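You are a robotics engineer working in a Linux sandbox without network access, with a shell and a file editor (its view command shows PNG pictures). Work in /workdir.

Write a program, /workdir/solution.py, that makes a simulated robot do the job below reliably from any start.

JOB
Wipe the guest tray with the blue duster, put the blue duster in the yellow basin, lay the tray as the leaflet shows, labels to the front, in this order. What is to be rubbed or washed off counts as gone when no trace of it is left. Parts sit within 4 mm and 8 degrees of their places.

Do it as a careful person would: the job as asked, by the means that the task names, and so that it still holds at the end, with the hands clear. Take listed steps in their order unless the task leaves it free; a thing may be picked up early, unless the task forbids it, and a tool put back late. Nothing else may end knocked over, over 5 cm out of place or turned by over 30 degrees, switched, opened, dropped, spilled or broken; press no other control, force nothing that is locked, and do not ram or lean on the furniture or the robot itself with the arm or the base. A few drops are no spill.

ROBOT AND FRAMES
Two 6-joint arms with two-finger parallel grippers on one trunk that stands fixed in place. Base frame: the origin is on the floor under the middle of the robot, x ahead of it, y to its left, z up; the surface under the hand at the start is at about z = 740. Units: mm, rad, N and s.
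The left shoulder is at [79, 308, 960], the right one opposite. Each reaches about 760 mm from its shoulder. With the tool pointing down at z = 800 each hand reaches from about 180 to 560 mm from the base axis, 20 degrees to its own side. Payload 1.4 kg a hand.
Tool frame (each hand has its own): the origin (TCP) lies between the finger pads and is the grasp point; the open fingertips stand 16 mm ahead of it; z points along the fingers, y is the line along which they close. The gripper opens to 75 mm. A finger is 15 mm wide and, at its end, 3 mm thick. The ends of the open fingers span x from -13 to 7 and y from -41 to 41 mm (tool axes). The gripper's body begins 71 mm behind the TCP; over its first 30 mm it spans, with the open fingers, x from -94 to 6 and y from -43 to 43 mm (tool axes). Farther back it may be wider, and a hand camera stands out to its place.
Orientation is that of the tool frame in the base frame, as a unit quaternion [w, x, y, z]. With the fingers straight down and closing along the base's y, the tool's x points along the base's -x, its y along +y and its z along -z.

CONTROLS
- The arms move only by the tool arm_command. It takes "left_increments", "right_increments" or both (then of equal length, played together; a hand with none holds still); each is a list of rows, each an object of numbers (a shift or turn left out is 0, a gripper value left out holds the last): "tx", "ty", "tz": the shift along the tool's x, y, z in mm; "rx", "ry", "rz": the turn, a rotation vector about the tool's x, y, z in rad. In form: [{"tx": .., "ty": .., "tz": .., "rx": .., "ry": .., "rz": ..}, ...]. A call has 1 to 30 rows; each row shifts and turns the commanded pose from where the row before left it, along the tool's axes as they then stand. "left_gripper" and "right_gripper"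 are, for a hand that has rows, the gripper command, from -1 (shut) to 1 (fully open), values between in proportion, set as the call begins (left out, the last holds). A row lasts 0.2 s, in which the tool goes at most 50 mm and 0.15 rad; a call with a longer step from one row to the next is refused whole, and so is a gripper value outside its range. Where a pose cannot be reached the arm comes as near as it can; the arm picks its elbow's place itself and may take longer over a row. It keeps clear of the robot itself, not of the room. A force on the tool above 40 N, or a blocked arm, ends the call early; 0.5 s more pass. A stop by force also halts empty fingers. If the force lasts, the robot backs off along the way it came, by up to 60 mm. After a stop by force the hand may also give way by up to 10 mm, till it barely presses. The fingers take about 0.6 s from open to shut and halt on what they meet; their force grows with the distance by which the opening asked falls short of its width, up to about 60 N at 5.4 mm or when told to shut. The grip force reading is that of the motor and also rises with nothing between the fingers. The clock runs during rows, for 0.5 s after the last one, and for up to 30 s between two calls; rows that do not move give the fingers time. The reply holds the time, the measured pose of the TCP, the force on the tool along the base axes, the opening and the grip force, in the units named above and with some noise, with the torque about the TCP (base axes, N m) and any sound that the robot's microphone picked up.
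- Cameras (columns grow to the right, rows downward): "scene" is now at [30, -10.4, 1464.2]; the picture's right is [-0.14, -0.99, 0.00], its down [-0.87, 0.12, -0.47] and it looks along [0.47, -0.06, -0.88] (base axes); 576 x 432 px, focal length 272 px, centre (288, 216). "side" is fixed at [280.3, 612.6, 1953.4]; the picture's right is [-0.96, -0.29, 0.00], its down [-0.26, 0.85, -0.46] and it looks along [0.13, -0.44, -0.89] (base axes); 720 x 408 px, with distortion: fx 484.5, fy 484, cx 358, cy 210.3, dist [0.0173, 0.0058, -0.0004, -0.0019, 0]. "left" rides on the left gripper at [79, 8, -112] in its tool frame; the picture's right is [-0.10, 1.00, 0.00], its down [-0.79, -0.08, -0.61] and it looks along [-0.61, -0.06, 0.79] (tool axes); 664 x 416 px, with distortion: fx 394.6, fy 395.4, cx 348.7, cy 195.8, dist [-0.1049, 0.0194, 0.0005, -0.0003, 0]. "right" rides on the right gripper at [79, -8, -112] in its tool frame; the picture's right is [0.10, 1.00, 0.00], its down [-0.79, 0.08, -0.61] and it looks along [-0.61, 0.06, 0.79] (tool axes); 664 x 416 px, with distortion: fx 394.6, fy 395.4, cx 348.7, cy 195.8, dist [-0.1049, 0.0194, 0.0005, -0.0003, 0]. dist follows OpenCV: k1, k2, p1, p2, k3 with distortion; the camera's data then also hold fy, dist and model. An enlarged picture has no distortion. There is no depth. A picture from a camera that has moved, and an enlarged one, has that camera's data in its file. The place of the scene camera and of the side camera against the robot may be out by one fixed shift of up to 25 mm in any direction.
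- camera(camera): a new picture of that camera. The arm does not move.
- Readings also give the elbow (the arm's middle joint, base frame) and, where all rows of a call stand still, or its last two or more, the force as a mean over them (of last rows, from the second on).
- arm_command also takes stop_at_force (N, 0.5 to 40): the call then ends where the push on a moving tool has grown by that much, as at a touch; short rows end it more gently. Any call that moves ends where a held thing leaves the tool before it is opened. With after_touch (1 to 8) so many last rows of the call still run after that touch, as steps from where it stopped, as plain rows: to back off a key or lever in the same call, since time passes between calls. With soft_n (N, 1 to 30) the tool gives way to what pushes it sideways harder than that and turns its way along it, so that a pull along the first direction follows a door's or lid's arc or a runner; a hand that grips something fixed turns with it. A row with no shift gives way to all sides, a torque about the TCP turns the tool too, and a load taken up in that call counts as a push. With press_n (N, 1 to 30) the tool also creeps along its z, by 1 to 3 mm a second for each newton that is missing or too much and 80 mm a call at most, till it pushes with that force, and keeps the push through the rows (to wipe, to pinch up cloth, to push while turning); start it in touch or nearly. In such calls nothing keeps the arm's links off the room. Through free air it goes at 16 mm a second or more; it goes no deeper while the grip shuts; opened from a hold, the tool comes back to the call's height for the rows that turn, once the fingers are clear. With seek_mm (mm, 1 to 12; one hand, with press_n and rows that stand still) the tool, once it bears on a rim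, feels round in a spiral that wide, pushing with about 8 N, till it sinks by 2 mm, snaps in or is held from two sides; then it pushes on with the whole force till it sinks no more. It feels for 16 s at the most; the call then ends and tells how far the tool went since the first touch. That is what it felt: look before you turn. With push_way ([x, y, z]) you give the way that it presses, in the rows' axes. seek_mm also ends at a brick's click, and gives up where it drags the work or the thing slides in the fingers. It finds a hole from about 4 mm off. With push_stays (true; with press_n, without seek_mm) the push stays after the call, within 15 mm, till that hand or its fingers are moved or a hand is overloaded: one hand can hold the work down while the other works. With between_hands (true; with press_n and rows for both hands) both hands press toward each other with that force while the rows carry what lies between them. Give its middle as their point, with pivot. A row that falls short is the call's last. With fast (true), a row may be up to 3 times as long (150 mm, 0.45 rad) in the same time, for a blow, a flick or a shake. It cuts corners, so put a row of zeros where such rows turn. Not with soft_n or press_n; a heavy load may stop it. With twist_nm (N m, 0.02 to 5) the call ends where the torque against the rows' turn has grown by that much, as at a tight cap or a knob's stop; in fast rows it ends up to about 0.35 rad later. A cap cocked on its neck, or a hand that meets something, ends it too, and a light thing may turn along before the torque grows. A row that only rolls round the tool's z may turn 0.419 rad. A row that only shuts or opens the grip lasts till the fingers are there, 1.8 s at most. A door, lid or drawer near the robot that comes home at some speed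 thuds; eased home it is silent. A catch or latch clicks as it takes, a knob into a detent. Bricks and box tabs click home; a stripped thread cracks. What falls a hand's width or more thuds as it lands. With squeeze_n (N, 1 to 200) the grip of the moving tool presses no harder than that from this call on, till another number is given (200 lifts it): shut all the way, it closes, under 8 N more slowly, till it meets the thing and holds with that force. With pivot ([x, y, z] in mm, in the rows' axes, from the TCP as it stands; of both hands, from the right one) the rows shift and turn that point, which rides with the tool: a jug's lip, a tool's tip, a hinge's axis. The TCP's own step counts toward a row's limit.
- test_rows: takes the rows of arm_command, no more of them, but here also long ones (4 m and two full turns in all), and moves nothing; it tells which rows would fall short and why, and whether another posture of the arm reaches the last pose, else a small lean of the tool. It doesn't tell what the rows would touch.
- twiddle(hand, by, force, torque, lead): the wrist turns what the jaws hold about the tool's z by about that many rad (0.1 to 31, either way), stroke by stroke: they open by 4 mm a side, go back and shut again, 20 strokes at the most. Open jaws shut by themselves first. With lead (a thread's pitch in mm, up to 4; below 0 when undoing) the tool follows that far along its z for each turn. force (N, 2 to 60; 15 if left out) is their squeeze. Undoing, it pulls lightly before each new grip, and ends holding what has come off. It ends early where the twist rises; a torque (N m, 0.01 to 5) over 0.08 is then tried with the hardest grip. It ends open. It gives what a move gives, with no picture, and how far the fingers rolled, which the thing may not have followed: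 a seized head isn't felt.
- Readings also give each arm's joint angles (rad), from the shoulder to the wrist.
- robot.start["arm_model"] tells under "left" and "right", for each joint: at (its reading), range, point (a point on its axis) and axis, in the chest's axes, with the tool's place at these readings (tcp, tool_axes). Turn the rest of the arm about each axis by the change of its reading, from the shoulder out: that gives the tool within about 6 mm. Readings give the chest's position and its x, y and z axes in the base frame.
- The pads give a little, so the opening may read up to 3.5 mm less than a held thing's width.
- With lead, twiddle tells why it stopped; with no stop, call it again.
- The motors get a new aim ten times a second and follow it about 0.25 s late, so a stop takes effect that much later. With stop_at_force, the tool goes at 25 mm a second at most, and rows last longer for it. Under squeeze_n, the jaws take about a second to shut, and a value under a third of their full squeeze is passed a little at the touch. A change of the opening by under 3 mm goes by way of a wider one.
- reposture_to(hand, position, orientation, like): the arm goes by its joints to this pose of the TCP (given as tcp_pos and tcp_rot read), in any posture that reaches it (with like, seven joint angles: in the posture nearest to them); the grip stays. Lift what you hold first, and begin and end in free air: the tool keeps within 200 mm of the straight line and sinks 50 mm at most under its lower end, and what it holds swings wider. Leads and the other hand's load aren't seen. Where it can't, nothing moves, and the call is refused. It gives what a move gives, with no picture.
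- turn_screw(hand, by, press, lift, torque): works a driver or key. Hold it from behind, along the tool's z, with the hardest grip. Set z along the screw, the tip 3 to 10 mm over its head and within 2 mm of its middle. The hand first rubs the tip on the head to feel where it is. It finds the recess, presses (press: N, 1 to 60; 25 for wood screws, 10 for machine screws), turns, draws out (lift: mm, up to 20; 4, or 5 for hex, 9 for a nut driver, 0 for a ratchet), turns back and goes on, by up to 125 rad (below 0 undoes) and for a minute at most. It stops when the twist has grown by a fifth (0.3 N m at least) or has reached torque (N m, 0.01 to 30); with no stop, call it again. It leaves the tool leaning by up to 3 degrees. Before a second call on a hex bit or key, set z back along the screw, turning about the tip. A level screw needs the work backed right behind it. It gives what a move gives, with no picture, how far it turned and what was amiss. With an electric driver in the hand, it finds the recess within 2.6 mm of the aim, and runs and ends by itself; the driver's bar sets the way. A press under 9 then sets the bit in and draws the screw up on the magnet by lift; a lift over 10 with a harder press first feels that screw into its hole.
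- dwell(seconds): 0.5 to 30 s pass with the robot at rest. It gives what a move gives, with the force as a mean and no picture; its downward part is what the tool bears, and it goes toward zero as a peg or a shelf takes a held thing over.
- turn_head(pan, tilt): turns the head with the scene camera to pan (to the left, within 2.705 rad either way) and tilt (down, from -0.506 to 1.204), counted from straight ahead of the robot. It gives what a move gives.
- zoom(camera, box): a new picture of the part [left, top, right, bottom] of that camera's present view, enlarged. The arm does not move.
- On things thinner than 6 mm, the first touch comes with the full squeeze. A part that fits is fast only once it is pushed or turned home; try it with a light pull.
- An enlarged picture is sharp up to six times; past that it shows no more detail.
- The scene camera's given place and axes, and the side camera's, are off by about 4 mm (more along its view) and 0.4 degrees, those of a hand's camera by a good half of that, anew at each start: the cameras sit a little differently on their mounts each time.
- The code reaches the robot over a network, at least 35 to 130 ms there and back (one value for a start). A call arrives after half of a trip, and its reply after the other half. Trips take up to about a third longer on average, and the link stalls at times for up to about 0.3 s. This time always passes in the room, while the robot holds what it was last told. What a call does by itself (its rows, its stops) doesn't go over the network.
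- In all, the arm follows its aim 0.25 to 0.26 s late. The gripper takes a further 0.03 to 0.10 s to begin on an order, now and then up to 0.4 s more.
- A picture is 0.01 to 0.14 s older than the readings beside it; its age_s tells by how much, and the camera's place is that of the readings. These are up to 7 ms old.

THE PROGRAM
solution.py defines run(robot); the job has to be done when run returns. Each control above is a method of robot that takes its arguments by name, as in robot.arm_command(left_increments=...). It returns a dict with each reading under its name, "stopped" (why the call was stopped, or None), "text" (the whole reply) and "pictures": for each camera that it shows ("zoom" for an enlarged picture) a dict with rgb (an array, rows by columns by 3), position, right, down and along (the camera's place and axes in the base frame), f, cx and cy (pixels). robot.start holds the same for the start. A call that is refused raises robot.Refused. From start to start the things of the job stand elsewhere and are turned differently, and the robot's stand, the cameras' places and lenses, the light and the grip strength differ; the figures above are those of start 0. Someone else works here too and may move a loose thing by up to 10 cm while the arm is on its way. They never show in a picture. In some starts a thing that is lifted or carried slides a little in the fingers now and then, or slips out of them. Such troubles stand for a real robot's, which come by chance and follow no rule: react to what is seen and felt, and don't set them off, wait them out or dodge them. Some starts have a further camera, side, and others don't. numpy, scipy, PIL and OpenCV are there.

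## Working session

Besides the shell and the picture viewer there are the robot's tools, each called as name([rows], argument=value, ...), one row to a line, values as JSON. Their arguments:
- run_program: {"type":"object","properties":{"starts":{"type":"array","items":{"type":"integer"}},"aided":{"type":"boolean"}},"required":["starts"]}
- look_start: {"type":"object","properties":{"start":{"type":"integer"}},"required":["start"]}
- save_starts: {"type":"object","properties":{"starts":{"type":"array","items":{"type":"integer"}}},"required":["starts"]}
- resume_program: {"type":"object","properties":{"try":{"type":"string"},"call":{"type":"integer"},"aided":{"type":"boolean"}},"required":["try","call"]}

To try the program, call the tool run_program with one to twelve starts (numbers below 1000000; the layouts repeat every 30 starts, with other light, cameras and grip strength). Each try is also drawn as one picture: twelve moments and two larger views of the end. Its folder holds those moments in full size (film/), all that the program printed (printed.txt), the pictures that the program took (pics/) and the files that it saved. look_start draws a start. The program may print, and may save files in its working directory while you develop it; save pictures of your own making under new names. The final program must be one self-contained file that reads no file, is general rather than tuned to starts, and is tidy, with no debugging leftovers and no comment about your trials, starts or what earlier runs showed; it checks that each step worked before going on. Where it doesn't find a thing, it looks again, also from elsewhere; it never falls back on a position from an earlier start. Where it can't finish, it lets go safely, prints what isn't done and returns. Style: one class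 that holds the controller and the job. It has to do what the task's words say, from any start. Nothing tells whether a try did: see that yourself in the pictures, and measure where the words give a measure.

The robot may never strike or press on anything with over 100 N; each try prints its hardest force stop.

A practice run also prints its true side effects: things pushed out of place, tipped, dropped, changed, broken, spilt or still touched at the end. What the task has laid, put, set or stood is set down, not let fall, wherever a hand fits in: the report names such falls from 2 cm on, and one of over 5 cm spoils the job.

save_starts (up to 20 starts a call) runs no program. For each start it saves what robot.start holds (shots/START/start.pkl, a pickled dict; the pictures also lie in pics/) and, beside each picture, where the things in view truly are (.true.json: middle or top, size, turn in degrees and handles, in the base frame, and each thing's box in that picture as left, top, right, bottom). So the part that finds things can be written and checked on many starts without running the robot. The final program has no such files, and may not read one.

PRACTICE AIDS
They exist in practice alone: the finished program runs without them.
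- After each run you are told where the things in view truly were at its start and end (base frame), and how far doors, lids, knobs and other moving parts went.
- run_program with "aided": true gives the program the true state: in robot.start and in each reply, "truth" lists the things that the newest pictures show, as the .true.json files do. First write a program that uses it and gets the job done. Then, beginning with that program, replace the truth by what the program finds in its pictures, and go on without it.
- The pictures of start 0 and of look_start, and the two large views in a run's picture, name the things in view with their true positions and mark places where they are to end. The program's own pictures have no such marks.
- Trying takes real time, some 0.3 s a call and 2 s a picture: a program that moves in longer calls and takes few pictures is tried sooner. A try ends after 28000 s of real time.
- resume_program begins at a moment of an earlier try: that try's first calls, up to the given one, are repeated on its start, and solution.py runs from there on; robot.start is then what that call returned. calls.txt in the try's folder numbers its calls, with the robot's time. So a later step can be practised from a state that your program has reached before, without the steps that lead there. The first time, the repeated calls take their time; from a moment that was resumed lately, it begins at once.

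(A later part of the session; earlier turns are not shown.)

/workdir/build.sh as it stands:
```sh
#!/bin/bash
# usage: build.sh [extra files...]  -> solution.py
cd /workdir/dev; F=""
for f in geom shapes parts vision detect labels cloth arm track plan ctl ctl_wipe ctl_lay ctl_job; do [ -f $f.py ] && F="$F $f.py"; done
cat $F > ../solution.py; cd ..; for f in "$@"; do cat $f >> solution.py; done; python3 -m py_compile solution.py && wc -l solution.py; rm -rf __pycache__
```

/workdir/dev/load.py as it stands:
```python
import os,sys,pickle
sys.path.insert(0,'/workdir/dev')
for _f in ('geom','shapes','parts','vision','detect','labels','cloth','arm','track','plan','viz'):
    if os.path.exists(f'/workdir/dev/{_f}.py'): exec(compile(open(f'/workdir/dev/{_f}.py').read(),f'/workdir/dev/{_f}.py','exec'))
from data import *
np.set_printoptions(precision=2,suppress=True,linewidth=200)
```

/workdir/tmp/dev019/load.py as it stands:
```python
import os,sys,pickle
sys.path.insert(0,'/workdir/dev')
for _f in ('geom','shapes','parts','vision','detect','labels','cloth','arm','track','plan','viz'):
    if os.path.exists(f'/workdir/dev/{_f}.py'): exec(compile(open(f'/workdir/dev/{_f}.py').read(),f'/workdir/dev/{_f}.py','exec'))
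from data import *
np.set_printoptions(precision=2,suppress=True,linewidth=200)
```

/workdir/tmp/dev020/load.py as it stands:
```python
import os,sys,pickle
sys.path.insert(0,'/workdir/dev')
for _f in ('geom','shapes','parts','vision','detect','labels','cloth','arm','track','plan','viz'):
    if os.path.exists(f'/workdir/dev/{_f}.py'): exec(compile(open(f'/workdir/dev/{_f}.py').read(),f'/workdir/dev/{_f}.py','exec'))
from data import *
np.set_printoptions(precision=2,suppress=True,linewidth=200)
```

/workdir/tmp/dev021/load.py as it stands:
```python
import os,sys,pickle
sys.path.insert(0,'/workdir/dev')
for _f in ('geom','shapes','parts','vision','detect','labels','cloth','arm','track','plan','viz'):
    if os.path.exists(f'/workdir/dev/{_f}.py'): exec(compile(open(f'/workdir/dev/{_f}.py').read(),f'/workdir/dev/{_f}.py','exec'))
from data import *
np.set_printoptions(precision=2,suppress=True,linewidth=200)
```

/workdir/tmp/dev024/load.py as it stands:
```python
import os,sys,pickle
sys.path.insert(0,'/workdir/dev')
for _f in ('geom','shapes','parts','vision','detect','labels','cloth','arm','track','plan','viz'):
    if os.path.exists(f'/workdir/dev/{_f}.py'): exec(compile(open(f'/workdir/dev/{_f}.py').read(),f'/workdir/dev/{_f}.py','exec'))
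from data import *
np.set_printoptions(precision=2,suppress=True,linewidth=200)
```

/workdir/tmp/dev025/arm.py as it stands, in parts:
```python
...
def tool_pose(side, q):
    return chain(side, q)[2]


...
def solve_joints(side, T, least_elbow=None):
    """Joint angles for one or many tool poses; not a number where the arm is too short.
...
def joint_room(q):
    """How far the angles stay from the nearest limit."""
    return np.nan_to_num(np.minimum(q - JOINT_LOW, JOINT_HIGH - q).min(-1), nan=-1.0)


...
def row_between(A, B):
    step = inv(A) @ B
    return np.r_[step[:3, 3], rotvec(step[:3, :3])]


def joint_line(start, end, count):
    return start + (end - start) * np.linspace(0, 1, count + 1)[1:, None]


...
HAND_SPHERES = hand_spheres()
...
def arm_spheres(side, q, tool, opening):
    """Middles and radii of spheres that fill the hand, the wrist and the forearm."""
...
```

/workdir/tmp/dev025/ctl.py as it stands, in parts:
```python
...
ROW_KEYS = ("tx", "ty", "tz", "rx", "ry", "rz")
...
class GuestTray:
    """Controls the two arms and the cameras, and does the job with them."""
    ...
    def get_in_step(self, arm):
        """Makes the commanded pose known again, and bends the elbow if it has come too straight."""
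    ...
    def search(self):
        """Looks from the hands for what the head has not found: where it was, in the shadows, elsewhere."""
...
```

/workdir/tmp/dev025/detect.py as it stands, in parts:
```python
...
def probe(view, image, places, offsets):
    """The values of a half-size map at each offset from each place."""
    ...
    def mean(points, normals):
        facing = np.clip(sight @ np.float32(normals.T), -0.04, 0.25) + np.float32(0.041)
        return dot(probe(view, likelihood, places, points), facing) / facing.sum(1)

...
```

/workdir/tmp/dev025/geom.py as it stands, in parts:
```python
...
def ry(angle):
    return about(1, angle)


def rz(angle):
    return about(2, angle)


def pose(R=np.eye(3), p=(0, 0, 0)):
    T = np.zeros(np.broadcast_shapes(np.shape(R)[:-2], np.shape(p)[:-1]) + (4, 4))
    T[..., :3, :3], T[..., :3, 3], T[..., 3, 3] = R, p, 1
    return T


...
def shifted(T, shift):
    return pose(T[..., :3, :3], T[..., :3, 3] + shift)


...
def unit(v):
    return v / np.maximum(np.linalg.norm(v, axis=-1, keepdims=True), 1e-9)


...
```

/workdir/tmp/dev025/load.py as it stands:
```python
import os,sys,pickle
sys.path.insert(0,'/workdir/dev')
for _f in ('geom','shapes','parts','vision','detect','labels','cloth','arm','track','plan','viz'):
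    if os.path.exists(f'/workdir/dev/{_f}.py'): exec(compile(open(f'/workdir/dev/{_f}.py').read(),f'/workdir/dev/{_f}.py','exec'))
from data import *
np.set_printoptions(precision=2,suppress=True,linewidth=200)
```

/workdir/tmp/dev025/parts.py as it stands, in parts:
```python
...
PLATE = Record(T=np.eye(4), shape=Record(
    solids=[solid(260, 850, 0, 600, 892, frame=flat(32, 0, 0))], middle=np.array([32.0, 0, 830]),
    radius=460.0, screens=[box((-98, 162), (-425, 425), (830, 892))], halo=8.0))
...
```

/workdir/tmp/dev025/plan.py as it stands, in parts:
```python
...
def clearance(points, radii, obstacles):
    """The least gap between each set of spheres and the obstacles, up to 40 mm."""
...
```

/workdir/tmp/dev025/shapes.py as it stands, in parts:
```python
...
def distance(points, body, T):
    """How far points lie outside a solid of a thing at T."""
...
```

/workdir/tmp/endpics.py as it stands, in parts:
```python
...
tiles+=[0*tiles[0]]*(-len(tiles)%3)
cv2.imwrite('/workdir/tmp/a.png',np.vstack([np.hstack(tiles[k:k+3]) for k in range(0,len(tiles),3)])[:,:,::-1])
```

View /workdir/runs/025_start39/film.png

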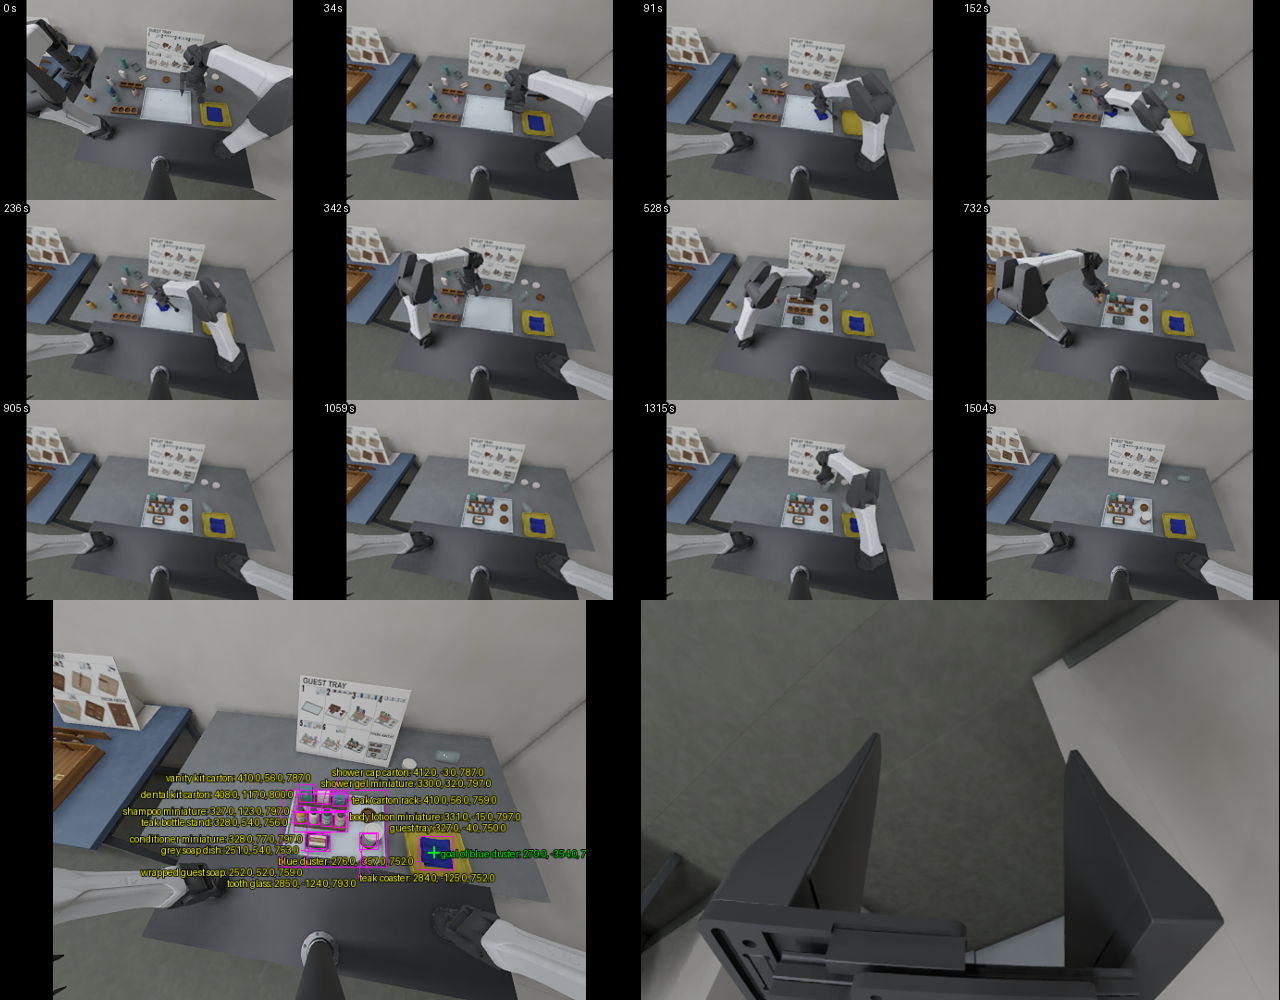

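```bash
cd /workdir && ls runs/025_start39/ | grep scene | tr '\n' ' '; python3 - <<'EOF'
import cv2,glob,numpy as np
fs=sorted(glob.glob('/workdir/runs/025_start39/v*_scene.jpg'))
fs=[f for f in fs if int(f.split('/v')[-1][:3])>=123]
sel=[fs[0],fs[1],fs[2],fs[5],fs[-3],fs[-1]]
ims=[]
for f in sel:
    im=cv2.imread(f); h,w=im.shape[:2]
    im=im[int(.15*h):int(.95*h),int(.42*w):int(.95*w)]
    im=cv2.resize(im,(640,int(640*im.shape[0]/im.shape[1])),interpolation=cv2.INTER_AREA)
    cv2.putText(im,f[-14:-4],(5,20),0,.6,(0,255,255),2); ims.append(im)
cv2.imwrite('/workdir/tmp/a.png',np.vstack([np.hstack(ims[:3]),np.hstack(ims[3:])]))
EOF
```

```text
v001_scene.jpg v001_scene.pkl v002_scene.jpg v002_scene.pkl v017_scene.jpg v017_scene.pkl v018_scene.jpg v018_scene.pkl v053_scene.jpg v053_scene.pkl v080_scene.jpg v080_scene.pkl v111_scene.jpg v111_scene.pkl v123_scene.jpg v123_scene.pkl v136_scene.jpg v136_scene.pkl v149_scene.jpg v149_scene.pkl v172_scene.jpg v172_scene.pkl v173_scene.jpg v173_scene.pkl v174_scene.jpg v174_scene.pkl v175_scene.jpg v175_scene.pkl v176_scene.jpg v176_scene.pkl v177_scene.jpg v177_scene.pkl v178_scene.jpg v178_scene.pkl v179_scene.jpg v179_scene.pkl v180_scene.jpg v180_scene.pkl v181_scene.jpg v181_scene.pkl v182_scene.jpg v182_scene.pkl v183_scene.jpg v183_scene.pkl v195_scene.jpg v195_scene.pkl v197_scene.jpg v197_scene.pkl 
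```

View /workdir/tmp/a.png

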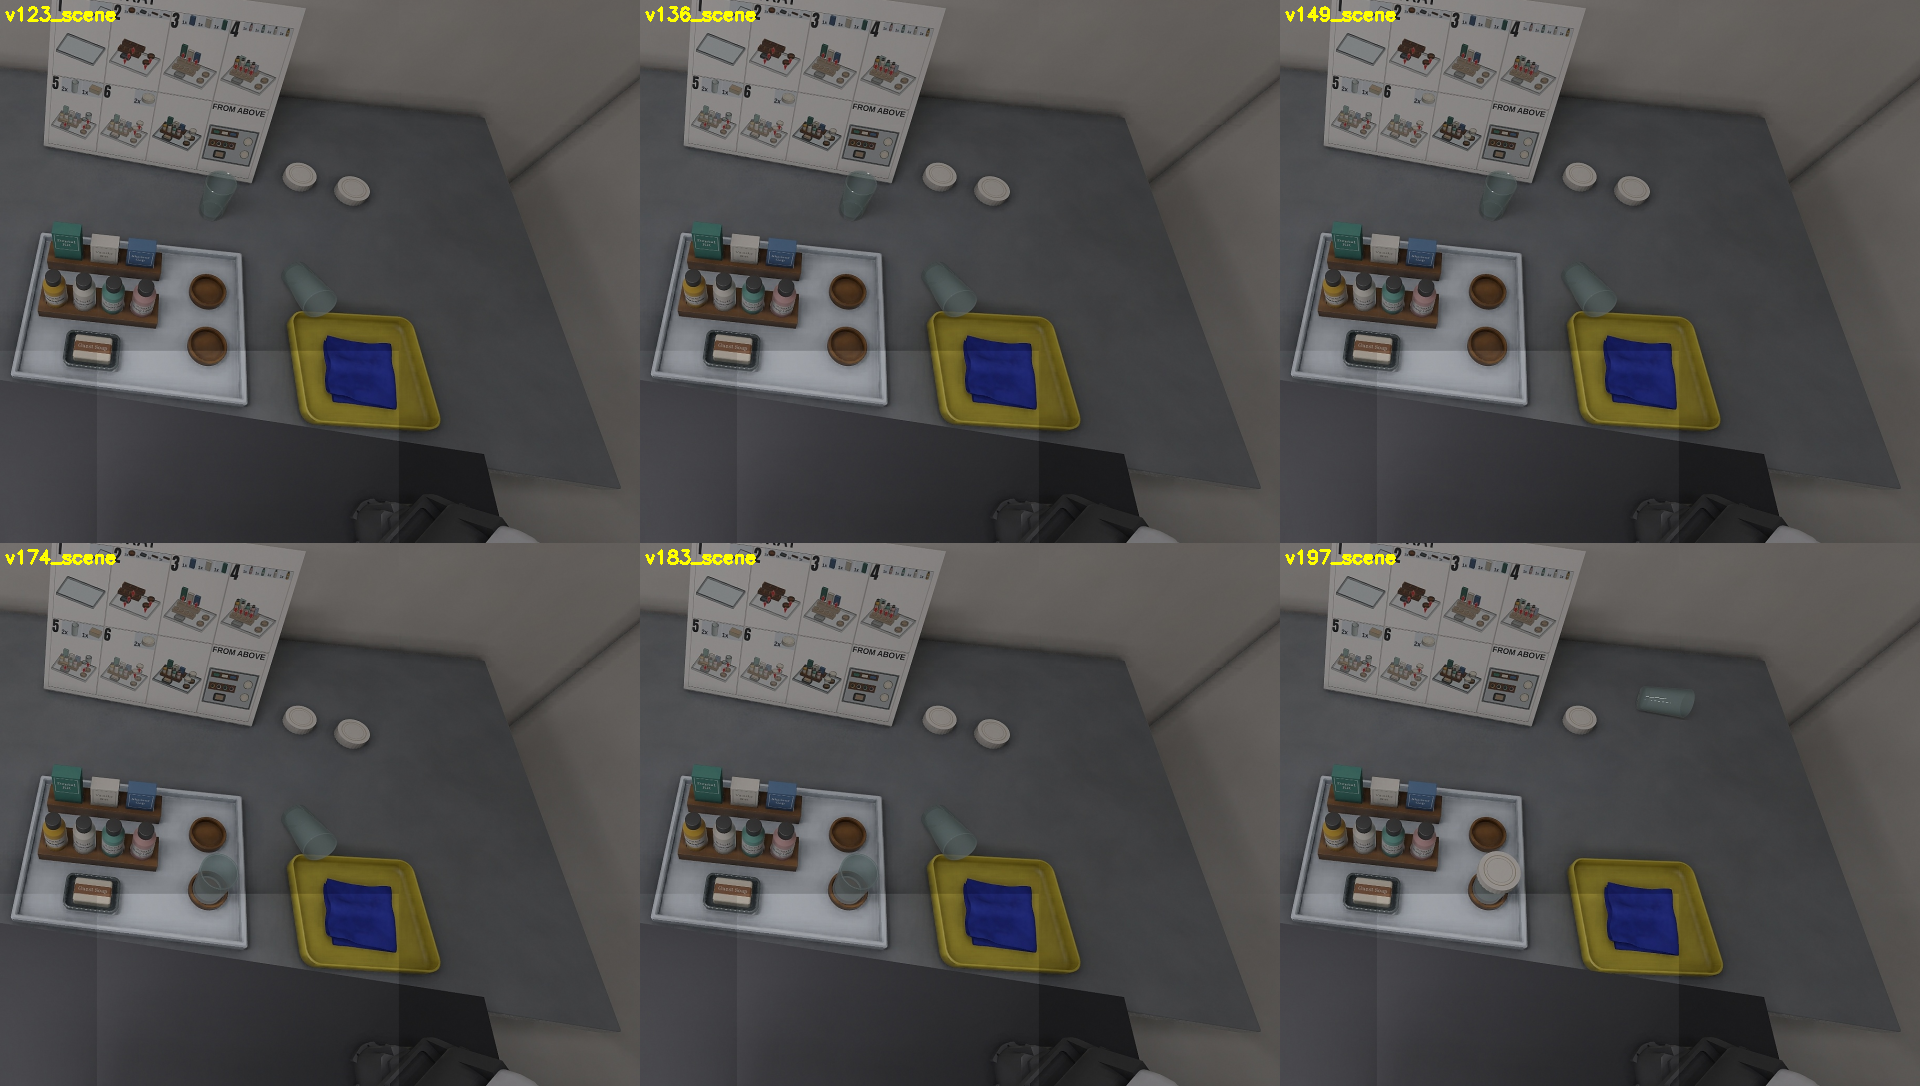

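```bash
cd /workdir && cat > tmp/probe.py <<'EOF'


def run(robot):
    import pickle
    job = GuestTray(robot)
    rng = np.random.default_rng(int(abs(robot.start["left_tcp_pos"][0]) * 10))
    out = []
    for arm in job.arms:
        job.get_in_step(arm)
        n = 0
        while n < 110:
            y = rng.uniform(-150, 620) * arm.side
            z = rng.uniform(750, 900)
            R = rz(rng.uniform(-np.pi, np.pi)) @ ry(np.pi - rng.uniform(0, 1) ** 1.5 * 1.0) @ rz(rng.uniform(-np.pi, np.pi))
            down = rng.random() < 0.4
            opening = arm.gap
            if down:
                x = rng.uniform(170, 330)
                Ts = pose(R, np.c_[np.full(80, x), np.full(80, y), 1070 - 4.0 * np.arange(80)])
            else:
                Ts = pose(R, np.c_[470 - 4.0 * np.arange(80), np.full(80, y), np.full(80, z)])
            qs = solve_joints(arm.side, Ts)
            gaps = clearance(*arm_spheres(arm.side, np.nan_to_num(qs), Ts, opening), [PLATE])
            k = np.argmax(gaps < 39.9) - 4
            if not (gaps < 5).any() or k < 0 or k + 22 > 80 or (joint_room(qs[k:k + 22]) < 0.02).any():
                continue
            Ts, qs, gaps = Ts[k:k + 22], qs[k:k + 22], gaps[k:k + 22]
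            high = qs[0] - [0, 0.25, 0, 0, 0, 0]
            path = np.vstack([tool_pose(arm.side, joint_line(arm.q, high, 6)), tool_pose(arm.side, joint_line(high, qs[0], 2))[:1], Ts])
            rows, T = [], arm.command
            for step in path:
                rows.append(dict(zip(ROW_KEYS, row_between(T, step).tolist())))
                T = step
            try:
                r = robot.test_rows(**{arm.name + "_increments": rows})
            except robot.Refused as e:
                r = dict(text="REFUSED " + str(e))
            out.append((arm.side, qs, Ts, gaps, opening, r["text"]))
            if n < 2:
                print(r["text"][:600], [k for k in r if k != "text"])
            n += 1
    pickle.dump(out, open("probe.pkl", "wb"))
EOF
./build.sh tmp/probe.py
```

```text
2812 solution.py
```

run_program(starts=[48,59], aided=true)

```text
start 48: the program ran to its end; ended at 29 s after 222 calls; force stops 0; side effects: none; picture: runs/026_start48/film.png
truly, at the start (base frame, mm): blue duster middle [315.0, -312.0, 750.0]; guest tray middle [325.0, 1.0, 750.0], turned -92.0 degrees; basin top [314.0, -313.0, 744.0], turned -88.0 degrees; teak bottle stand middle [229.0, 339.0, 752.0], turned -92.0 degrees; shampoo miniature middle [257.0, 493.0, 787.0], turned 38.0 degrees; conditioner miniature middle [532.0, 517.0, 787.0], turned 89.0 degrees; shower gel miniature middle [312.0, 253.0, 787.0], turned 75.0 degrees; body lotion miniature middle [344.0, 405.0, 787.0], turned -102.0 degrees; teak carton rack middle [479.0, 344.0, 755.0], turned -102.0 degrees; dental kit carton middle [309.0, 347.0, 790.0], turned 153.0 degrees; vanity kit carton middle [468.0, 533.0, 777.0], turned 112.0 degrees; shower cap carton middle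 [367.0, 326.0, 777.0], turned -85.0 degrees; grey soap dish middle [586.0, 417.0, 749.0], turned -99.0 degrees; wrapped guest soap middle [570.0, 315.0, 751.0], turned -62.0 degrees; teak coaster middle [647.0, -321.0, 748.0], turned 4.0 degrees; tooth glass middle [521.0, -290.0, 783.0], turned 34.0 degrees
truly, at the end (base frame, mm): blue duster middle [315.0, -312.0, 750.0]; guest tray middle [325.0, 1.0, 750.0], turned -92.0 degrees; basin top [314.0, -313.0, 744.0], turned -88.0 degrees; teak bottle stand middle [229.0, 339.0, 752.0], turned -92.0 degrees; shampoo miniature middle [257.0, 493.0, 787.0], turned 38.0 degrees; conditioner miniature middle [532.0, 517.0, 787.0], turned 89.0 degrees; shower gel miniature middle [312.0, 253.0, 787.0], turned 75.0 degrees; body lotion miniature middle [344.0, 405.0, 787.0], turned -102.0 degrees; teak carton rack middle [479.0, 344.0, 755.0], turned -102.0 degrees; dental kit carton middle [309.0, 347.0, 790.0], turned 153.0 degrees; vanity kit carton middle [468.0, 533.0, 777.0], turned 112.0 degrees; shower cap carton middle [367.0, 326.0, 777.0], turned -85.0 degrees; grey soap dish middle [586.0, 417.0, 749.0], turned -99.0 degrees; wrapped guest soap middle [570.0, 315.0, 751.0], turned -62.0 degrees; teak coaster middle [647.0, -321.0, 748.0], turned 4.0 degrees; tooth glass middle [521.0, -290.0, 783.0], turned 34.0 degrees
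left hand would fall short: row 26, 27, 28, 29 (row 26: the arm would meet the robot's body; short by 3.0 mm and 0.0 rad; no clear posture reaches the last pose from here; it does with the tool turned by [-0.244, 0.471, 0.017] rad about the base axes) ['stopped', 'left hand would fall short', 'truth', 'pictures']
every row is in reach ['stopped', 'every row is in reach', 'truth', 'pictures']
right hand would fall short: row 27, 28, 29 (row 27: the arm would meet the robot's body; short by 3.0 mm and 0.0 rad; no clear posture reaches the last pose from here; it does with the tool turned by [0.209, 0.157, -0.035] rad about the base axes) ['stopped', 'right hand would fall short', 'truth', 'pictures']
every row is in reach ['stopped', 'every row is in reach', 'truth', 'pictures']

start 59: the program ran to its end; ended at 23 s after 222 calls; force stops 0; side effects: none; picture: runs/026_start59/film.png
truly, at the start (base frame, mm): blue duster middle [237.0, -231.0, 750.0]; guest tray middle [310.0, 100.0, 750.0], turned -90.0 degrees; basin top [236.0, -231.0, 744.0], turned -90.0 degrees; teak bottle stand middle [201.0, 470.0, 752.0], turned -74.0 degrees; shampoo miniature middle [497.0, 147.0, 787.0], turned -94.0 degrees; conditioner miniature middle [185.0, 322.0, 787.0], turned 44.0 degrees; shower gel miniature middle [313.0, 317.0, 787.0], turned -53.0 degrees; body lotion miniature middle [510.0, 337.0, 787.0], turned 38.0 degrees; teak carton rack middle [394.0, 394.0, 755.0], turned -82.0 degrees; dental kit carton middle [204.0, 647.0, 790.0], turned -58.0 degrees; vanity kit carton middle [621.0, 368.0, 777.0], turned -14.0 degrees; shower cap carton middle [484.0, 204.0, 777.0], turned -29.0 degrees; grey soap dish middle [512.0, 442.0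, 749.0], turned 79.0 degrees; wrapped guest soap middle [470.0, 621.0, 751.0], turned 48.0 degrees; teak coaster middle [631.0, -292.0, 748.0], turned 10.0 degrees; tooth glass middle [506.0, -20.0, 783.0], turned -162.0 degrees
truly, at the end (base frame, mm): blue duster middle [237.0, -231.0, 750.0]; guest tray middle [310.0, 100.0, 750.0], turned -90.0 degrees; basin top [236.0, -231.0, 744.0], turned -90.0 degrees; teak bottle stand middle [201.0, 470.0, 752.0], turned -74.0 degrees; shampoo miniature middle [497.0, 147.0, 787.0], turned -94.0 degrees; conditioner miniature middle [185.0, 322.0, 787.0], turned 44.0 degrees; shower gel miniature middle [313.0, 317.0, 787.0], turned -53.0 degrees; body lotion miniature middle [510.0, 337.0, 787.0], turned 38.0 degrees; teak carton rack middle [394.0, 394.0, 755.0], turned -82.0 degrees; dental kit carton middle [204.0, 647.0, 790.0], turned -58.0 degrees; vanity kit carton middle [621.0, 368.0, 777.0], turned -14.0 degrees; shower cap carton middle [484.0, 204.0, 777.0], turned -29.0 degrees; grey soap dish middle [512.0, 442.0, 749.0], turned 79.0 degrees; wrapped guest soap middle [470.0, 621.0, 751.0], turned 48.0 degrees; teak coaster middle [631.0, -292.0, 748.0], turned 10.0 degrees; tooth glass middle [506.0, -20.0, 783.0], turned -162.0 degrees
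every row is in reach ['stopped', 'every row is in reach', 'truth', 'pictures']
every row is in reach ['stopped', 'every row is in reach', 'truth', 'pictures']
right hand would fall short: row 21, 22, 23, 24, 25, 26, 27, 28, 29 (row 21: the arm would meet the robot's body; short by 6.0 mm and 0.0 rad; no clear posture reaches the last pose from here; it does with the tool turned by [0.122, 0.506, -0.017] rad about the base axes) ['stopped', 'right hand would fall short', 'truth', 'pictures']
right hand would fall short: row 22, 23, 24, 25, 26, 27, 28, 29 (row 22: the arm would meet the robot's body; short by 3.0 mm and 0.0 rad; no clear posture reaches the last pose from here) ['stopped', 'right hand would fall short', 'truth', 'pictures']
```

```bash
cd /workdir && cat > tmp/pb.py <<'EOF'
from load import *
import pickle,re,collections
D=sum((pickle.load(open(f'/workdir/runs/026_start{s}/probe.pkl','rb')) for s in (48,59)),[])
why=collections.Counter(); B=[]; F=[]
for side,qs,Ts,gaps,op,text in D:
    m=re.search(r'fall short: row ([\d, ]+) \(row (\d+): ([^;]*); short by ([\d.]+) mm and ([\d.]+)',text)
    if not m: why[text[:30]]+=1; F.append((side,qs[-1],Ts[-1],gaps[-1],op)) if 'every' in text else 0; continue
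    k=int(m.group(2))-8; why[m.group(3),k>0]+=1
    if k>0 and 'body' in m.group(3): B.append((side,qs[k],Ts[k],gaps[k],op,float(m.group(4)),qs[k-1],Ts[k-1]))
print(why)
print('blocked gaps',np.percentile([b[3] for b in B],[0,5,25,50,75,95,100]).round(1),len(B))
print('free gaps',np.percentile([b[3] for b in F],[0,5,25,50,75,95,100]).round(1),len(F))
for b in sorted(B,key=lambda b:-b[3])[::4]:
    P,r=arm_spheres(b[0],b[1],b[2],b[4]); d=distance(P,PLATE.shape.solids[0],np.eye(4))-r; k=d.argmin()
    print(round(b[3],1),b[5],'sphere',k,len(P),(HAND_SPHERES[k,:4].round() if k<len(HAND_SPHERES) else 'arm'),P[k].round(),b[2][:3,3].round())
pickle.dump((B,F),open('/workdir/tmp/pb.pkl','wb'))
EOF
./py ../tmp/pb.py
```

```text
Counter({'every row is in reach': 220, ("the arm would meet the robot's body", True): 200, ('the arm would meet the other arm', False): 14, ("the arm would meet the robot's body", False): 6})
blocked gaps [-31.4 -18.7 -11.8  -5.8  -0.6   6.1  30.7] 200
free gaps [-30.9 -26.6 -15.   -6.7   2.7  19.1  36.2] 220
30.7 4.0 sphere 72 118 [ -7. -14. -56.  14.] [ 207. -311.  878.] [ 226. -238.  877.]
18.1 3.0 sphere 59 118 [ -2.   9. -31.   9.] [189. 418. 892.] [206. 373. 863.]
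7.8 3.0 sphere 110 118 [  86.   13. -114.    8.] [178. -20. 831.] [314.  -6. 787.]
5.7 6.0 sphere 102 118 [  86.  -13. -114.    8.] [ 176. -401.  812.] [ 306. -378.  755.]
4.1 6.0 sphere 67 118 [-75.  14. -56.  14.] [180.  94. 836.] [278.  80. 795.]
3.1 4.0 sphere 4 118 [ 5. -2. 14.  2.] [ 167. -393.  839.] [ 194. -361.  845.]
2.6 3.0 sphere 72 118 [ -7. -14. -56.  14.] [179.  -0. 848.] [226.  52. 819.]
2.1 3.0 sphere 62 118 [-30. -13. -42.  13.] [ 163. -440.  814.] [ 202. -456.  756.]
1.8 6.0 sphere 66 118 [-75. -14. -56.  14.] [ 178. -392.  859.] [ 278. -356.  849.]
0.7 3.0 sphere 51 118 [  0.   7. -21.   7.] [159. 432. 885.] [202. 421. 866.]
0.0 4.0 sphere 35 118 [-28.   5. -12.   5.] [ 165. -428.  787.] [ 162. -470.  757.]
-0.0 3.0 sphere 66 118 [-75. -14. -56.  14.] [176. 262. 810.] [246. 320. 754.]
-0.4 3.0 sphere 5 118 [ 5.  2. 14.  2.] [163. 396. 847.] [202. 387. 834.]
-0.8 6.0 sphere 67 118 [-75.  14. -56.  14.] [175. 139. 842.] [254.  94. 785.]
-1.2 4.0 sphere 66 118 [-75. -14. -56.  14.] [175. -21. 813.] [242.  42. 758.]
-1.4 4.0 sphere 64 118 [ -6. -13. -42.  13.] [173. 110. 812.] [206. 162. 788.]
-1.9 5.0 sphere 5 118 [ 5.  2. 14.  2.] [162. 320. 835.] [186. 292. 816.]
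-2.2 5.0 sphere 0 118 [-6. -2. 14.  2.] [ 161. -399.  810.] [ 202. -403.  799.]
-2.4 3.0 sphere 73 118 [ -7.  14. -56.  14.] [174.  -9. 814.] [218.  33. 769.]
-3.0 4.0 sphere 64 118 [ -6. -13. -42.  13.] [ 172. -249.  877.] [ 186. -193.  846.]
-3.3 4.0 sphere 0 118 [-6. -2. 14.  2.] [145. 360. 890.] [158. 398. 877.]
-3.9 4.0 sphere 72 118 [ -7. -14. -56.  14.] [172. 197. 835.] [226. 202. 782.]
-4.2 6.0 sphere 63 118 [-30.  13. -42.  13.] [171. 230. 886.] [202. 171. 860.]
-4.6 4.0 sphere 5 118 [ 5.  2. 14.  2.] [159. 381. 801.] [190. 353. 803.]
-5.0 5.0 sphere 67 118 [-75.  14. -56.  14.] [171. 304. 873.] [270. 265. 884.]
-5.8 4.0 sphere 106 118 [  86.    0. -114.    8.] [164. 427. 865.] [238. 478. 754.]
-6.2 4.0 sphere 72 118 [ -7. -14. -56.  14.] [ 170. -421.  884.] [ 214. -421.  822.]
-6.9 7.0 sphere 110 118 [  86.   13. -114.    8.] [ 164. -321.  839.] [ 282. -260.  786.]
-7.2 5.0 sphere 73 118 [ -7.  14. -56.  14.] [169. 183. 876.] [214. 161. 819.]
-7.6 6.0 sphere 63 118 [-30.  13. -42.  13.] [ 167. -417.  879.] [ 194. -459.  827.]
-8.0 6.0 sphere 65 118 [ -6.  13. -42.  13.] [167. -66. 861.] [202. -61. 805.]
-8.5 5.0 sphere 65 118 [ -6.  13. -42.  13.] [ 165. -377.  895.] [ 190. -420.  852.]
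-9.1 5.0 sphere 74 118 [-84. -30. -84.  15.] [168. 104. 851.] [274.  58. 810.]
-10.0 3.0 sphere 50 118 [  0.  -7. -21.   7.] [158. 265. 889.] [202. 273. 868.]
-10.5 6.0 sphere 67 118 [-75.  14. -56.  14.] [ 166. -273.  868.] [ 214. -330.  791.]
-11.0 7.0 sphere 49 118 [-11.   7. -21.   7.] [ 157. -267.  888.] [ 198. -289.  868.]
-11.2 4.0 sphere 110 118 [  86.   13. -114.    8.] [ 159. -371.  878.] [ 230. -332.  759.]
-11.8 4.0 sphere 110 118 [  86.   13. -114.    8.] [ 159. -351.  860.] [ 242. -398.  752.]
-12.0 4.0 sphere 5 118 [ 5.  2. 14.  2.] [152. -96. 867.] [ 186. -117.  879.]
-12.8 6.0 sphere 67 118 [-75.  14. -56.  14.] [163. -38. 877.] [ 210. -110.  813.]
-13.4 5.0 sphere 102 118 [  86.  -13. -114.    8.] [157. 258. 849.] [254. 323. 765.]
-13.8 4.0 sphere 110 118 [  86.   13. -114.    8.] [157. 144. 882.] [246. 251. 849.]
-14.2 4.0 sphere 73 118 [ -7.  14. -56.  14.] [ 162. -401.  881.] [ 214. -408.  826.]
-14.9 4.0 sphere 102 118 [  86.  -13. -114.    8.] [156.  54. 868.] [234.  -6. 764.]
-16.2 5.0 sphere 96 118 [ -44.    0. -172.   45.] [191. 123. 857.] [270. 265. 785.]
-17.0 4.0 sphere 54 118 [-29.  -9. -31.   9.] [154. 334. 884.] [202. 370. 865.]
-17.6 4.0 sphere 64 118 [ -6. -13. -42.  13.] [ 156. -105.  887.] [202. -71. 855.]
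-18.4 5.0 sphere 96 118 [ -44.    0. -172.   45.] [189. 139. 868.] [342. 105. 786.]
-21.4 6.0 sphere 113 118 arm [ 179. -188.  909.] [ 282. -158.  775.]
-24.0 4.0 sphere 109 118 [  80.   13. -108.    8.] [ 147. -285.  871.] [ 214. -225.  771.]
```

```bash
cd /workdir && cat > tmp/pb2.py <<'EOF'
from load import *
import pickle,re
from scipy.optimize import minimize
D=sum((pickle.load(open(f'/workdir/runs/026_start{s}/probe.pkl','rb')) for s in (48,59)),[])
B=[];F=[]
for side,qs,Ts,gaps,op,text in D:
    m=re.search(r'fall short: row ([\d, ]+) \(row (\d+): ([^;]*); short by ([\d.]+) mm and ([\d.]+)',text)
    if not m:
        F.append(arm_spheres(side,qs[-1],Ts[-1],op)[0]); continue
    k=int(m.group(2))-8
    if k>1 and 'body' in m.group(3):
        T=shifted(Ts[k],float(m.group(4))*unit(Ts[k-1,:3,3]-Ts[k,:3,3]))
        P,r=arm_spheres(side,solve_joints(side,T),T,op); B.append(P)
B=np.array(B);F=np.array(F)
H=HAND_SPHERES; g=np.r_[np.where(H[:,4]!=0,np.where(H[:,2]>-15,0,np.where(H[:,2]>-40,1,2)),np.where(H[:,2]==-84,3,np.where(H[:,0]==-44,np.where(H[:,2]<-150,5,4),np.where(H[:,0]<70,6,7)))),8,9,9,9,9]
def gap(P,p):
    x0,y0,z0,z1=p[:4]
    d=np.stack([P[...,0]-x0,np.abs(P[...,1])-y0,np.maximum(P[...,2]-z1,z0-P[...,2])],-1)
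    d=np.linalg.norm(np.maximum(d,0),axis=-1)+np.minimum(d.max(-1),0)-r-p[4:][g]
    return d.min(1),d.argmin(1)
def loss(p):
    b,f=gap(B,p)[0],gap(F,p)[0]
    return np.sqrt(b**2+1).sum()+np.maximum(-f,0).sum()+0.02*np.abs(p[4:]).sum()
best=None
for z0 in (600,800,850,870):
    p=np.r_[160,425,z0,890,np.zeros(10)]
    for _ in range(2):
        res=minimize(loss,p,method='Powell',options=dict(maxiter=6,xtol=0.1,ftol=1e-3)); p=res.x
    print(z0,round(res.fun),p.round(1),flush=True)
    if best is None or res.fun<best.fun: best=res
p=best.x; b,k=gap(B,p); f=gap(F,p)[0]
print(np.percentile(b,[0,2,5,25,50,75,95,98,100]).round(1),np.percentile(f,[0,2,5,25]).round(1))
for j in range(10): print(j,(g[k]==j).sum(),np.percentile(b[g[k]==j],[0,25,50,75,100]).round(1) if (g[k]==j).any() else '')
for i in np.argsort(-b)[:8]: print(b[i].round(1),g[k[i]],B[i,k[i]].round(),B[i,-5].round(),B[i,-4].round())
EOF
time ./py ../tmp/pb2.py
```

```text
600 884 [163.1 427.1 600.  854.    1.2   1.4   2.2  -4.4   7.8 -11.3   0.    2.7  -9.2   0. ]
800 776 [159.9 428.1 796.7 851.1   4.9   4.9   5.6  -0.1   0.   -7.8   0.    6.   -5.9   0. ]
850 776 [159.5 427.8 796.8 850.9   5.3   5.3   6.1   0.2   0.   -7.4   0.    6.4  -5.5   0. ]
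870 895 [158.3 426.4 185.7 850.7   6.2   7.1   7.1   0.3  -0.   -6.3   0.    7.4  -4.4   0. ]
[-12.4  -6.9  -4.4  -1.3   0.    2.2   8.6  30.2  44.9] [-2.5 -0.3  1.1  6.9]
0 67 [-3.4 -1.  -0.   1.4 39.4]
1 11 [-2.4 -0.6  0.3  1.2  2.2]
2 86 [-6.1 -1.9  0.1  2.3 44.9]
3 4 [-2.  -1.7 -0.3  2.7  7.5]
4 0 
5 2 [-0.9 -0.5 -0.1  0.2  0.6]
6 0 
7 30 [-12.4  -3.8   0.4   6.1   8.6]
8 0 
9 0 
44.9 2 [ 223. -229.  852.] [ 265. -271.  979.] [ 266. -271. 1053.]
39.4 0 [174. 453. 887.] [ 195.  421. 1075.] [ 177.  405. 1145.]
35.9 2 [ 211. -300.  870.] [ 260. -374.  977.] [ 280. -381. 1048.]
34.8 0 [201. 350. 861.] [ 247.  373. 1034.] [ 245.  372. 1108.]
30.1 0 [146. 242. 888.] [ 206.  296. 1059.] [ 215.  295. 1132.]
22.9 0 [190. 408. 852.] [ 244.  395. 1030.] [ 243.  394. 1104.]
20.3 2 [ 184. -164.  881.] [ 181. -156. 1020.] [ 169. -172. 1092.]
18.1 0 [184. 139. 858.] [ 248.  247. 1002.] [ 251.  246. 1076.]
real	0m12.120s
user	0m11.623s
sys	0m0.447s
```

```bash
cd /workdir && cat >> tmp/pb2.py <<'EOF'
print()
p=np.r_[160,428,797,851,5,5,6,0,0,-7,0,6,-5,0.]
b,k=gap(B,p)
for i in np.argsort(-b)[:14]:
    P=B[i]; j=(P[:,0]-r).argmin()
    print(b[i].round(1),'cam',P[101:113].mean(0).round(),'rearmost',j,g[j],P[j].round(),r[j],'tip',P[:6].mean(0).round(),'wrist',P[-5].round(),P[-4].round())
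print('cam group')
for i in np.flatnonzero(g[k]==7): print(b[i].round(1),k[i],B[i,k[i]].round(),end=' | ')
EOF
sed -i 's/for z0 in (600,800,850,870)/for z0 in (800,)/' tmp/pb2.py; ./py ../tmp/pb2.py | tail -17
```

```text
44.5 cam [ 140. -277.  928.] rearmost 117 9 [ 129. -290. 1181.] 45.0 tip [ 218. -283.  799.] wrist [ 265. -271.  979.] [ 266. -271. 1053.]
39.4 cam [133. 343. 985.] rearmost 117 9 [  40.  282. 1187.] 45.0 tip [208. 432. 889.] wrist [ 195.  421. 1075.] [ 177.  405. 1145.]
35.5 cam [ 152. -294.  977.] rearmost 117 9 [ 151. -334. 1179.] 45.0 tip [ 231. -227.  867.] wrist [ 260. -374.  977.] [ 280. -381. 1048.]
34.7 cam [148. 297. 984.] rearmost 117 9 [  87.  311. 1192.] 45.0 tip [228. 318. 857.] wrist [ 247.  373. 1034.] [ 245.  372. 1108.]
30.1 cam [ 202.  168. 1017.] rearmost 117 9 [  33.  301. 1184.] 45.0 tip [185. 237. 883.] wrist [ 206.  296. 1059.] [ 215.  295. 1132.]
22.7 cam [132. 346. 974.] rearmost 117 9 [  95.  318. 1192.] 45.0 tip [210. 373. 848.] wrist [ 244.  395. 1030.] [ 243.  394. 1104.]
20.0 cam [ 134. -256.  943.] rearmost 117 9 [  62. -298. 1183.] 45.0 tip [ 241. -204.  851.] wrist [ 181. -156. 1020.] [ 169. -172. 1092.]
17.9 cam [135. 263. 933.] rearmost 117 9 [ 103.  288. 1186.] 45.0 tip [168. 123. 890.] wrist [ 248.  247. 1002.] [ 251.  246. 1076.]
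10.3 cam [119. 238. 950.] rearmost 117 9 [  86.  296. 1184.] 45.0 tip [194. 263. 822.] wrist [ 238.  273. 1002.] [ 239.  272. 1076.]
8.6 cam [ 162. -232.  985.] rearmost 117 9 [  -2. -277. 1166.] 45.0 tip [ 197. -325.  871.] wrist [ 183. -345. 1055.] [ 172. -341. 1128.]
8.5 cam [ 186. -439.  821.] rearmost 117 9 [ 182. -359. 1148.] 45.0 tip [ 303. -510.  758.] wrist [ 281. -408.  911.] [ 242. -388.  971.]
7.7 cam [ 191. -393.  821.] rearmost 117 9 [ 199. -416. 1132.] 45.0 tip [ 319. -371.  744.] wrist [ 271. -476.  891.] [ 266. -472.  964.]
7.5 cam [ 282.  325. 1009.] rearmost 117 9 [ 134.  358. 1169.] 45.0 tip [280. 254. 876.] wrist [197. 406. 943.] [ 218.  422. 1012.]
7.4 cam [336. -80. 916.] rearmost 117 9 [ 170. -105. 1128.] 45.0 tip [ 259. -147.  805.] wrist [216. -24. 937.] [237.  14. 997.]
cam group
7.1 110 [182.  47. 845.] | 6.8 110 [181. -20. 831.] | -6.9 102 [167. 165. 854.] | -4.5 101 [162. 184. 861.] | 6.5 110 [181.  96. 828.] | -7.8 110 [ 167. -107.  818.] | -3.9 110 [ 171. -321.  839.] | 6.0 102 [ 181. -112.  830.] | 7.7 102 [ 182. -401.  812.] | 3.9 110 [ 178. -186.  851.] | -0.2 110 [174.   6. 840.] | 6.1 110 [ 180. -148.  791.] | 7.3 102 [ 182. -166.  851.] | -3.2 101 [ 161. -307.  862.] | -6.9 109 [ 167. -354.  853.] | 7.3 110 [182. 132. 833.] | -0.5 105 [172. 430. 858.] | 1.2 110 [167. 163. 865.] | -7.1 101 [167. 128. 852.] | -3.1 101 [164.  50. 862.] | -12.4 102 [162. 258. 849.] | 0.8 110 [175. 392. 818.] | 0.3 110 [175. 177. 845.] | -5.4 110 [ 169. -105.  848.] | 0.4 105 [170. -25. 862.] | -3.0 110 [ 170. -213.  856.] | 0.5 109 [158.  -8. 866.] | 8.5 106 [ 181. -438.  820.] | 3.5 110 [177. -46. 856.] | -3.4 110 [ 170. -227.  856.] | 
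```

```bash
cd /workdir && for r in 020 021 024 025; do for d in runs/${r}_start*; do n=$(grep -c "left the tool" $d/trace.txt); [ $n -gt 0 ] && echo "$d $n: $(grep -A2 'left the tool' $d/trace.txt | grep FORGET | tr '\n' ' ') $(grep 'left the tool' $d/trace.txt | grep -o 'tcp \[[^]]*\]' | tr '\n' ' ')"; done; done; echo; grep -c FORGET runs/02[45]_start*/trace.txt | tr '\n' ' '; cat dev/data.py dev/load.py; cat tmp/lying.py | head -40
```

```text
runs/020_start1 5:    FORGET soap dish [609. 522. 740.]    FORGET body lotion [405. 627. 740.]    FORGET soap [508. 625. 740.]  tcp [340. 187. 892.] tcp [612. -34. 896.] tcp [414. 636. 913.] tcp [508. 628. 886.] tcp [562.  30. 969.] 
runs/020_start6 1:    FORGET body lotion [378. 277. 740.]  tcp [316. 213. 976.] 
runs/020_start7 1:    FORGET body lotion [287. 413. 740.]  tcp [458. 177. 956.] 
runs/021_start10 3:    FORGET conditioner [369. 417. 740.]    FORGET conditioner [310. 421. 760.]    FORGET conditioner [312. 432. 757.]  tcp [389. 390. 932.] tcp [310. 340. 840.] tcp [316. 372. 864.] 
runs/021_start13 1:    FORGET conditioner [434. 447. 740.]  tcp [434. 435. 930.] 
runs/021_start17 3:    FORGET shower cap [264. 465. 740.]    FORGET shampoo [488. 621. 740.]    FORGET body lotion [295. 601. 740.]  tcp [368. 360. 928.] tcp [498. 460. 973.] tcp [348. 459. 953.] 
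runs/021_start25 1:  tcp [553. -31. 944.] 
runs/021_start7 1:    FORGET dental kit [433. 292. 740.]  tcp [439. 244. 954.] 
runs/024_start33 1:    FORGET carton rack [542. 327. 740.]  tcp [547. 284. 889.] 
runs/024_start41 2:    FORGET bottle stand [269. 304. 740.]  tcp [282. 289. 887.] tcp [292. 534. 952.] 
runs/024_start45 1:  tcp [657. -67. 938.] 
runs/024_start55 1:    FORGET shower gel [280. 449. 740.]  tcp [286. 446. 930.] 
runs/025_start37 1:    FORGET shower gel [373. 203. 740.]  tcp [379. 218. 925.] 
runs/025_start39 1:    FORGET back glass [ 482. -251.  740.]  tcp [ 446. -180.  948.] 

runs/024_start31/trace.txt:1 runs/024_start32/trace.txt:1 runs/024_start33/trace.txt:4 runs/024_start34/trace.txt:0 runs/024_start35/trace.txt:0 runs/024_start36/trace.txt:0 runs/024_start40/trace.txt:1 runs/024_start41/trace.txt:3 runs/024_start44/trace.txt:1 runs/024_start45/trace.txt:2 runs/024_start47/trace.txt:2 runs/024_start55/trace.txt:2 runs/025_start37/trace.txt:2 runs/025_start38/trace.txt:0 runs/025_start39/trace.txt:1 runs/025_start42/trace.txt:0 runs/025_start43/trace.txt:0 runs/025_start46/trace.txt:0 runs/025_start48/trace.txt:0 runs/025_start49/trace.txt:1 runs/025_start50/trace.txt:0 runs/025_start52/trace.txt:0 runs/025_start59/trace.txt:0 runs/025_start60/trace.txt:1 import glob,json,cv2,pickle,numpy as np
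def loadpic(f):
    p=json.load(open(f[:-4]+'.json'))
    for k in('position','right','down','along'): p[k]=np.array(p[k])
    p['rgb']=cv2.imread(f)[:,:,::-1].copy(); return p
def mosaic(s):
    d=sorted(glob.glob(f'/workdir/runs/*_start{s}/mosaic.png'))[-1]
    m=pickle.load(open(d[:-3]+'pkl','rb'))['mosaic']; m['rgb']=cv2.imread(d)[:,:,::-1].copy(); return m
def truth(s):
    T={}
    for c in ['scene','side','left','right']:
        try:
            for t in json.load(open(f'/workdir/shots/{s}/pics/000_{c}.true.json'))['things']: T[t['name']]=t
        except FileNotFoundError: pass
    return T
def save(f,rgb): cv2.imwrite(f,np.ascontiguousarray(rgb[:,:,::-1]))
def loadv(run,pat):
    from load import make_view,make_things
    d=sorted(glob.glob('/workdir/runs/'+run+'*'))[-1]; f=sorted(glob.glob(f'{d}/v*{pat}*.jpg'))[0]
    m=pickle.load(open(f[:-3]+'pkl','rb')); c=m['centre']+0.5
    v=make_view(dict(rgb=cv2.imread(f)[:,:,::-1],f=m['f'],cx=c[0],cy=c[1]),m['T']); W=make_things()
    for n,T in m['things'].items():
        if n in W: W[n].T=T
    return v,W,m
import os,sys,pickle
sys.path.insert(0,'/workdir/dev')
for _f in ('geom','shapes','parts','vision','detect','labels','cloth','arm','track','plan','viz'):
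    if os.path.exists(f'/workdir/dev/{_f}.py'): exec(compile(open(f'/workdir/dev/{_f}.py').read(),f'/workdir/dev/{_f}.py','exec'))
from data import *
np.set_printoptions(precision=2,suppress=True,linewidth=200)
from sim import *
import time
def setup(s,name):
    T,P=pickle.load(open(f'/workdir/tmp/w{s}.pkl','rb')); W=make_things()
    for n,(t,i) in P.items(): W[n].T=t
    W['duster'].T=W['basin'].T@flat(0,0,4)
    known=lambda x=None:[t for t in W.values() if t.T is not None and t is not x]
    region=ConvexHull(np.vstack([apply(t.T,t.shape.skin[:,:3])[:,:2] for t in known(W['leaflet'])])).equations
    for row in LAYOUT:
        if row[0]==name: break
        W[row[0]].T=home_pose(W[row[0]])
    return W,known,region
NAMES=['body lotion','shampoo','dental kit','shower cap','soap','front glass','back cover','back coaster','soap dish','carton rack','bottle stand']
if __name__=='__main__':
  for seed in map(int,sys.argv[1:]):
    rng=np.random.default_rng(seed); s=seed%30; name=NAMES[seed%len(NAMES)]; W,known,region=setup(s,name); t=W[name]; arms=arms_at()
    if t.T is None: continue
    src,home=t.T[:3,3],home_pose(t)[:3,3]; k=rng.integers(1,len(t.shape.rests))
    for _ in range(500):
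        p=src+(home-src)*rng.random()+rng.normal(0,40,3); p[2]=support_level(p,known(t))
        t.T=flat(*p,rng.random()*2*np.pi)@t.shape.rests[k]; pts=apply(t.T,t.shape.skin[:,:3]); pts[:,2]=np.maximum(pts[:,2],TABLE+9)
        if clearance(pts,0.,known(t)+[PLATE])>3 and p[0]>230: break
    yaws=np.arange(t.shape.turns)*2*np.pi/t.shape.turns
    if t.label is not None: yaws=rng.choice(yaws,1)
    tg=home_pose(t)@pose(rz(yaws)); o=f'{name} rest{k} at {t.T[:3,3].round()} z{t.T[:3,2].round(1)}: '; t0=time.time()
    for k in range(5):
        m=plan_move(arms,t,tg,known(t)+[PLATE],region)
        if not m: o+='FAIL'; break
        o+='%s%d/%d/%d%s '%(m.arm.name[0],np.degrees(np.arccos(min(-m.tool[2,2],1))),np.degrees(np.arccos(min(-(m.target@inv(m.grip))[2,2],1))),m.cost,{'lay':'','set aside':'>'+'_'*(not upright(m.target)),'draw':'DRAW'}[m.kind])
        t.T=m.target
        if m.kind=='lay': break
    else: o+='LOOP'
    print(seed,o,'%.0fs'%(time.time()-t0))
```

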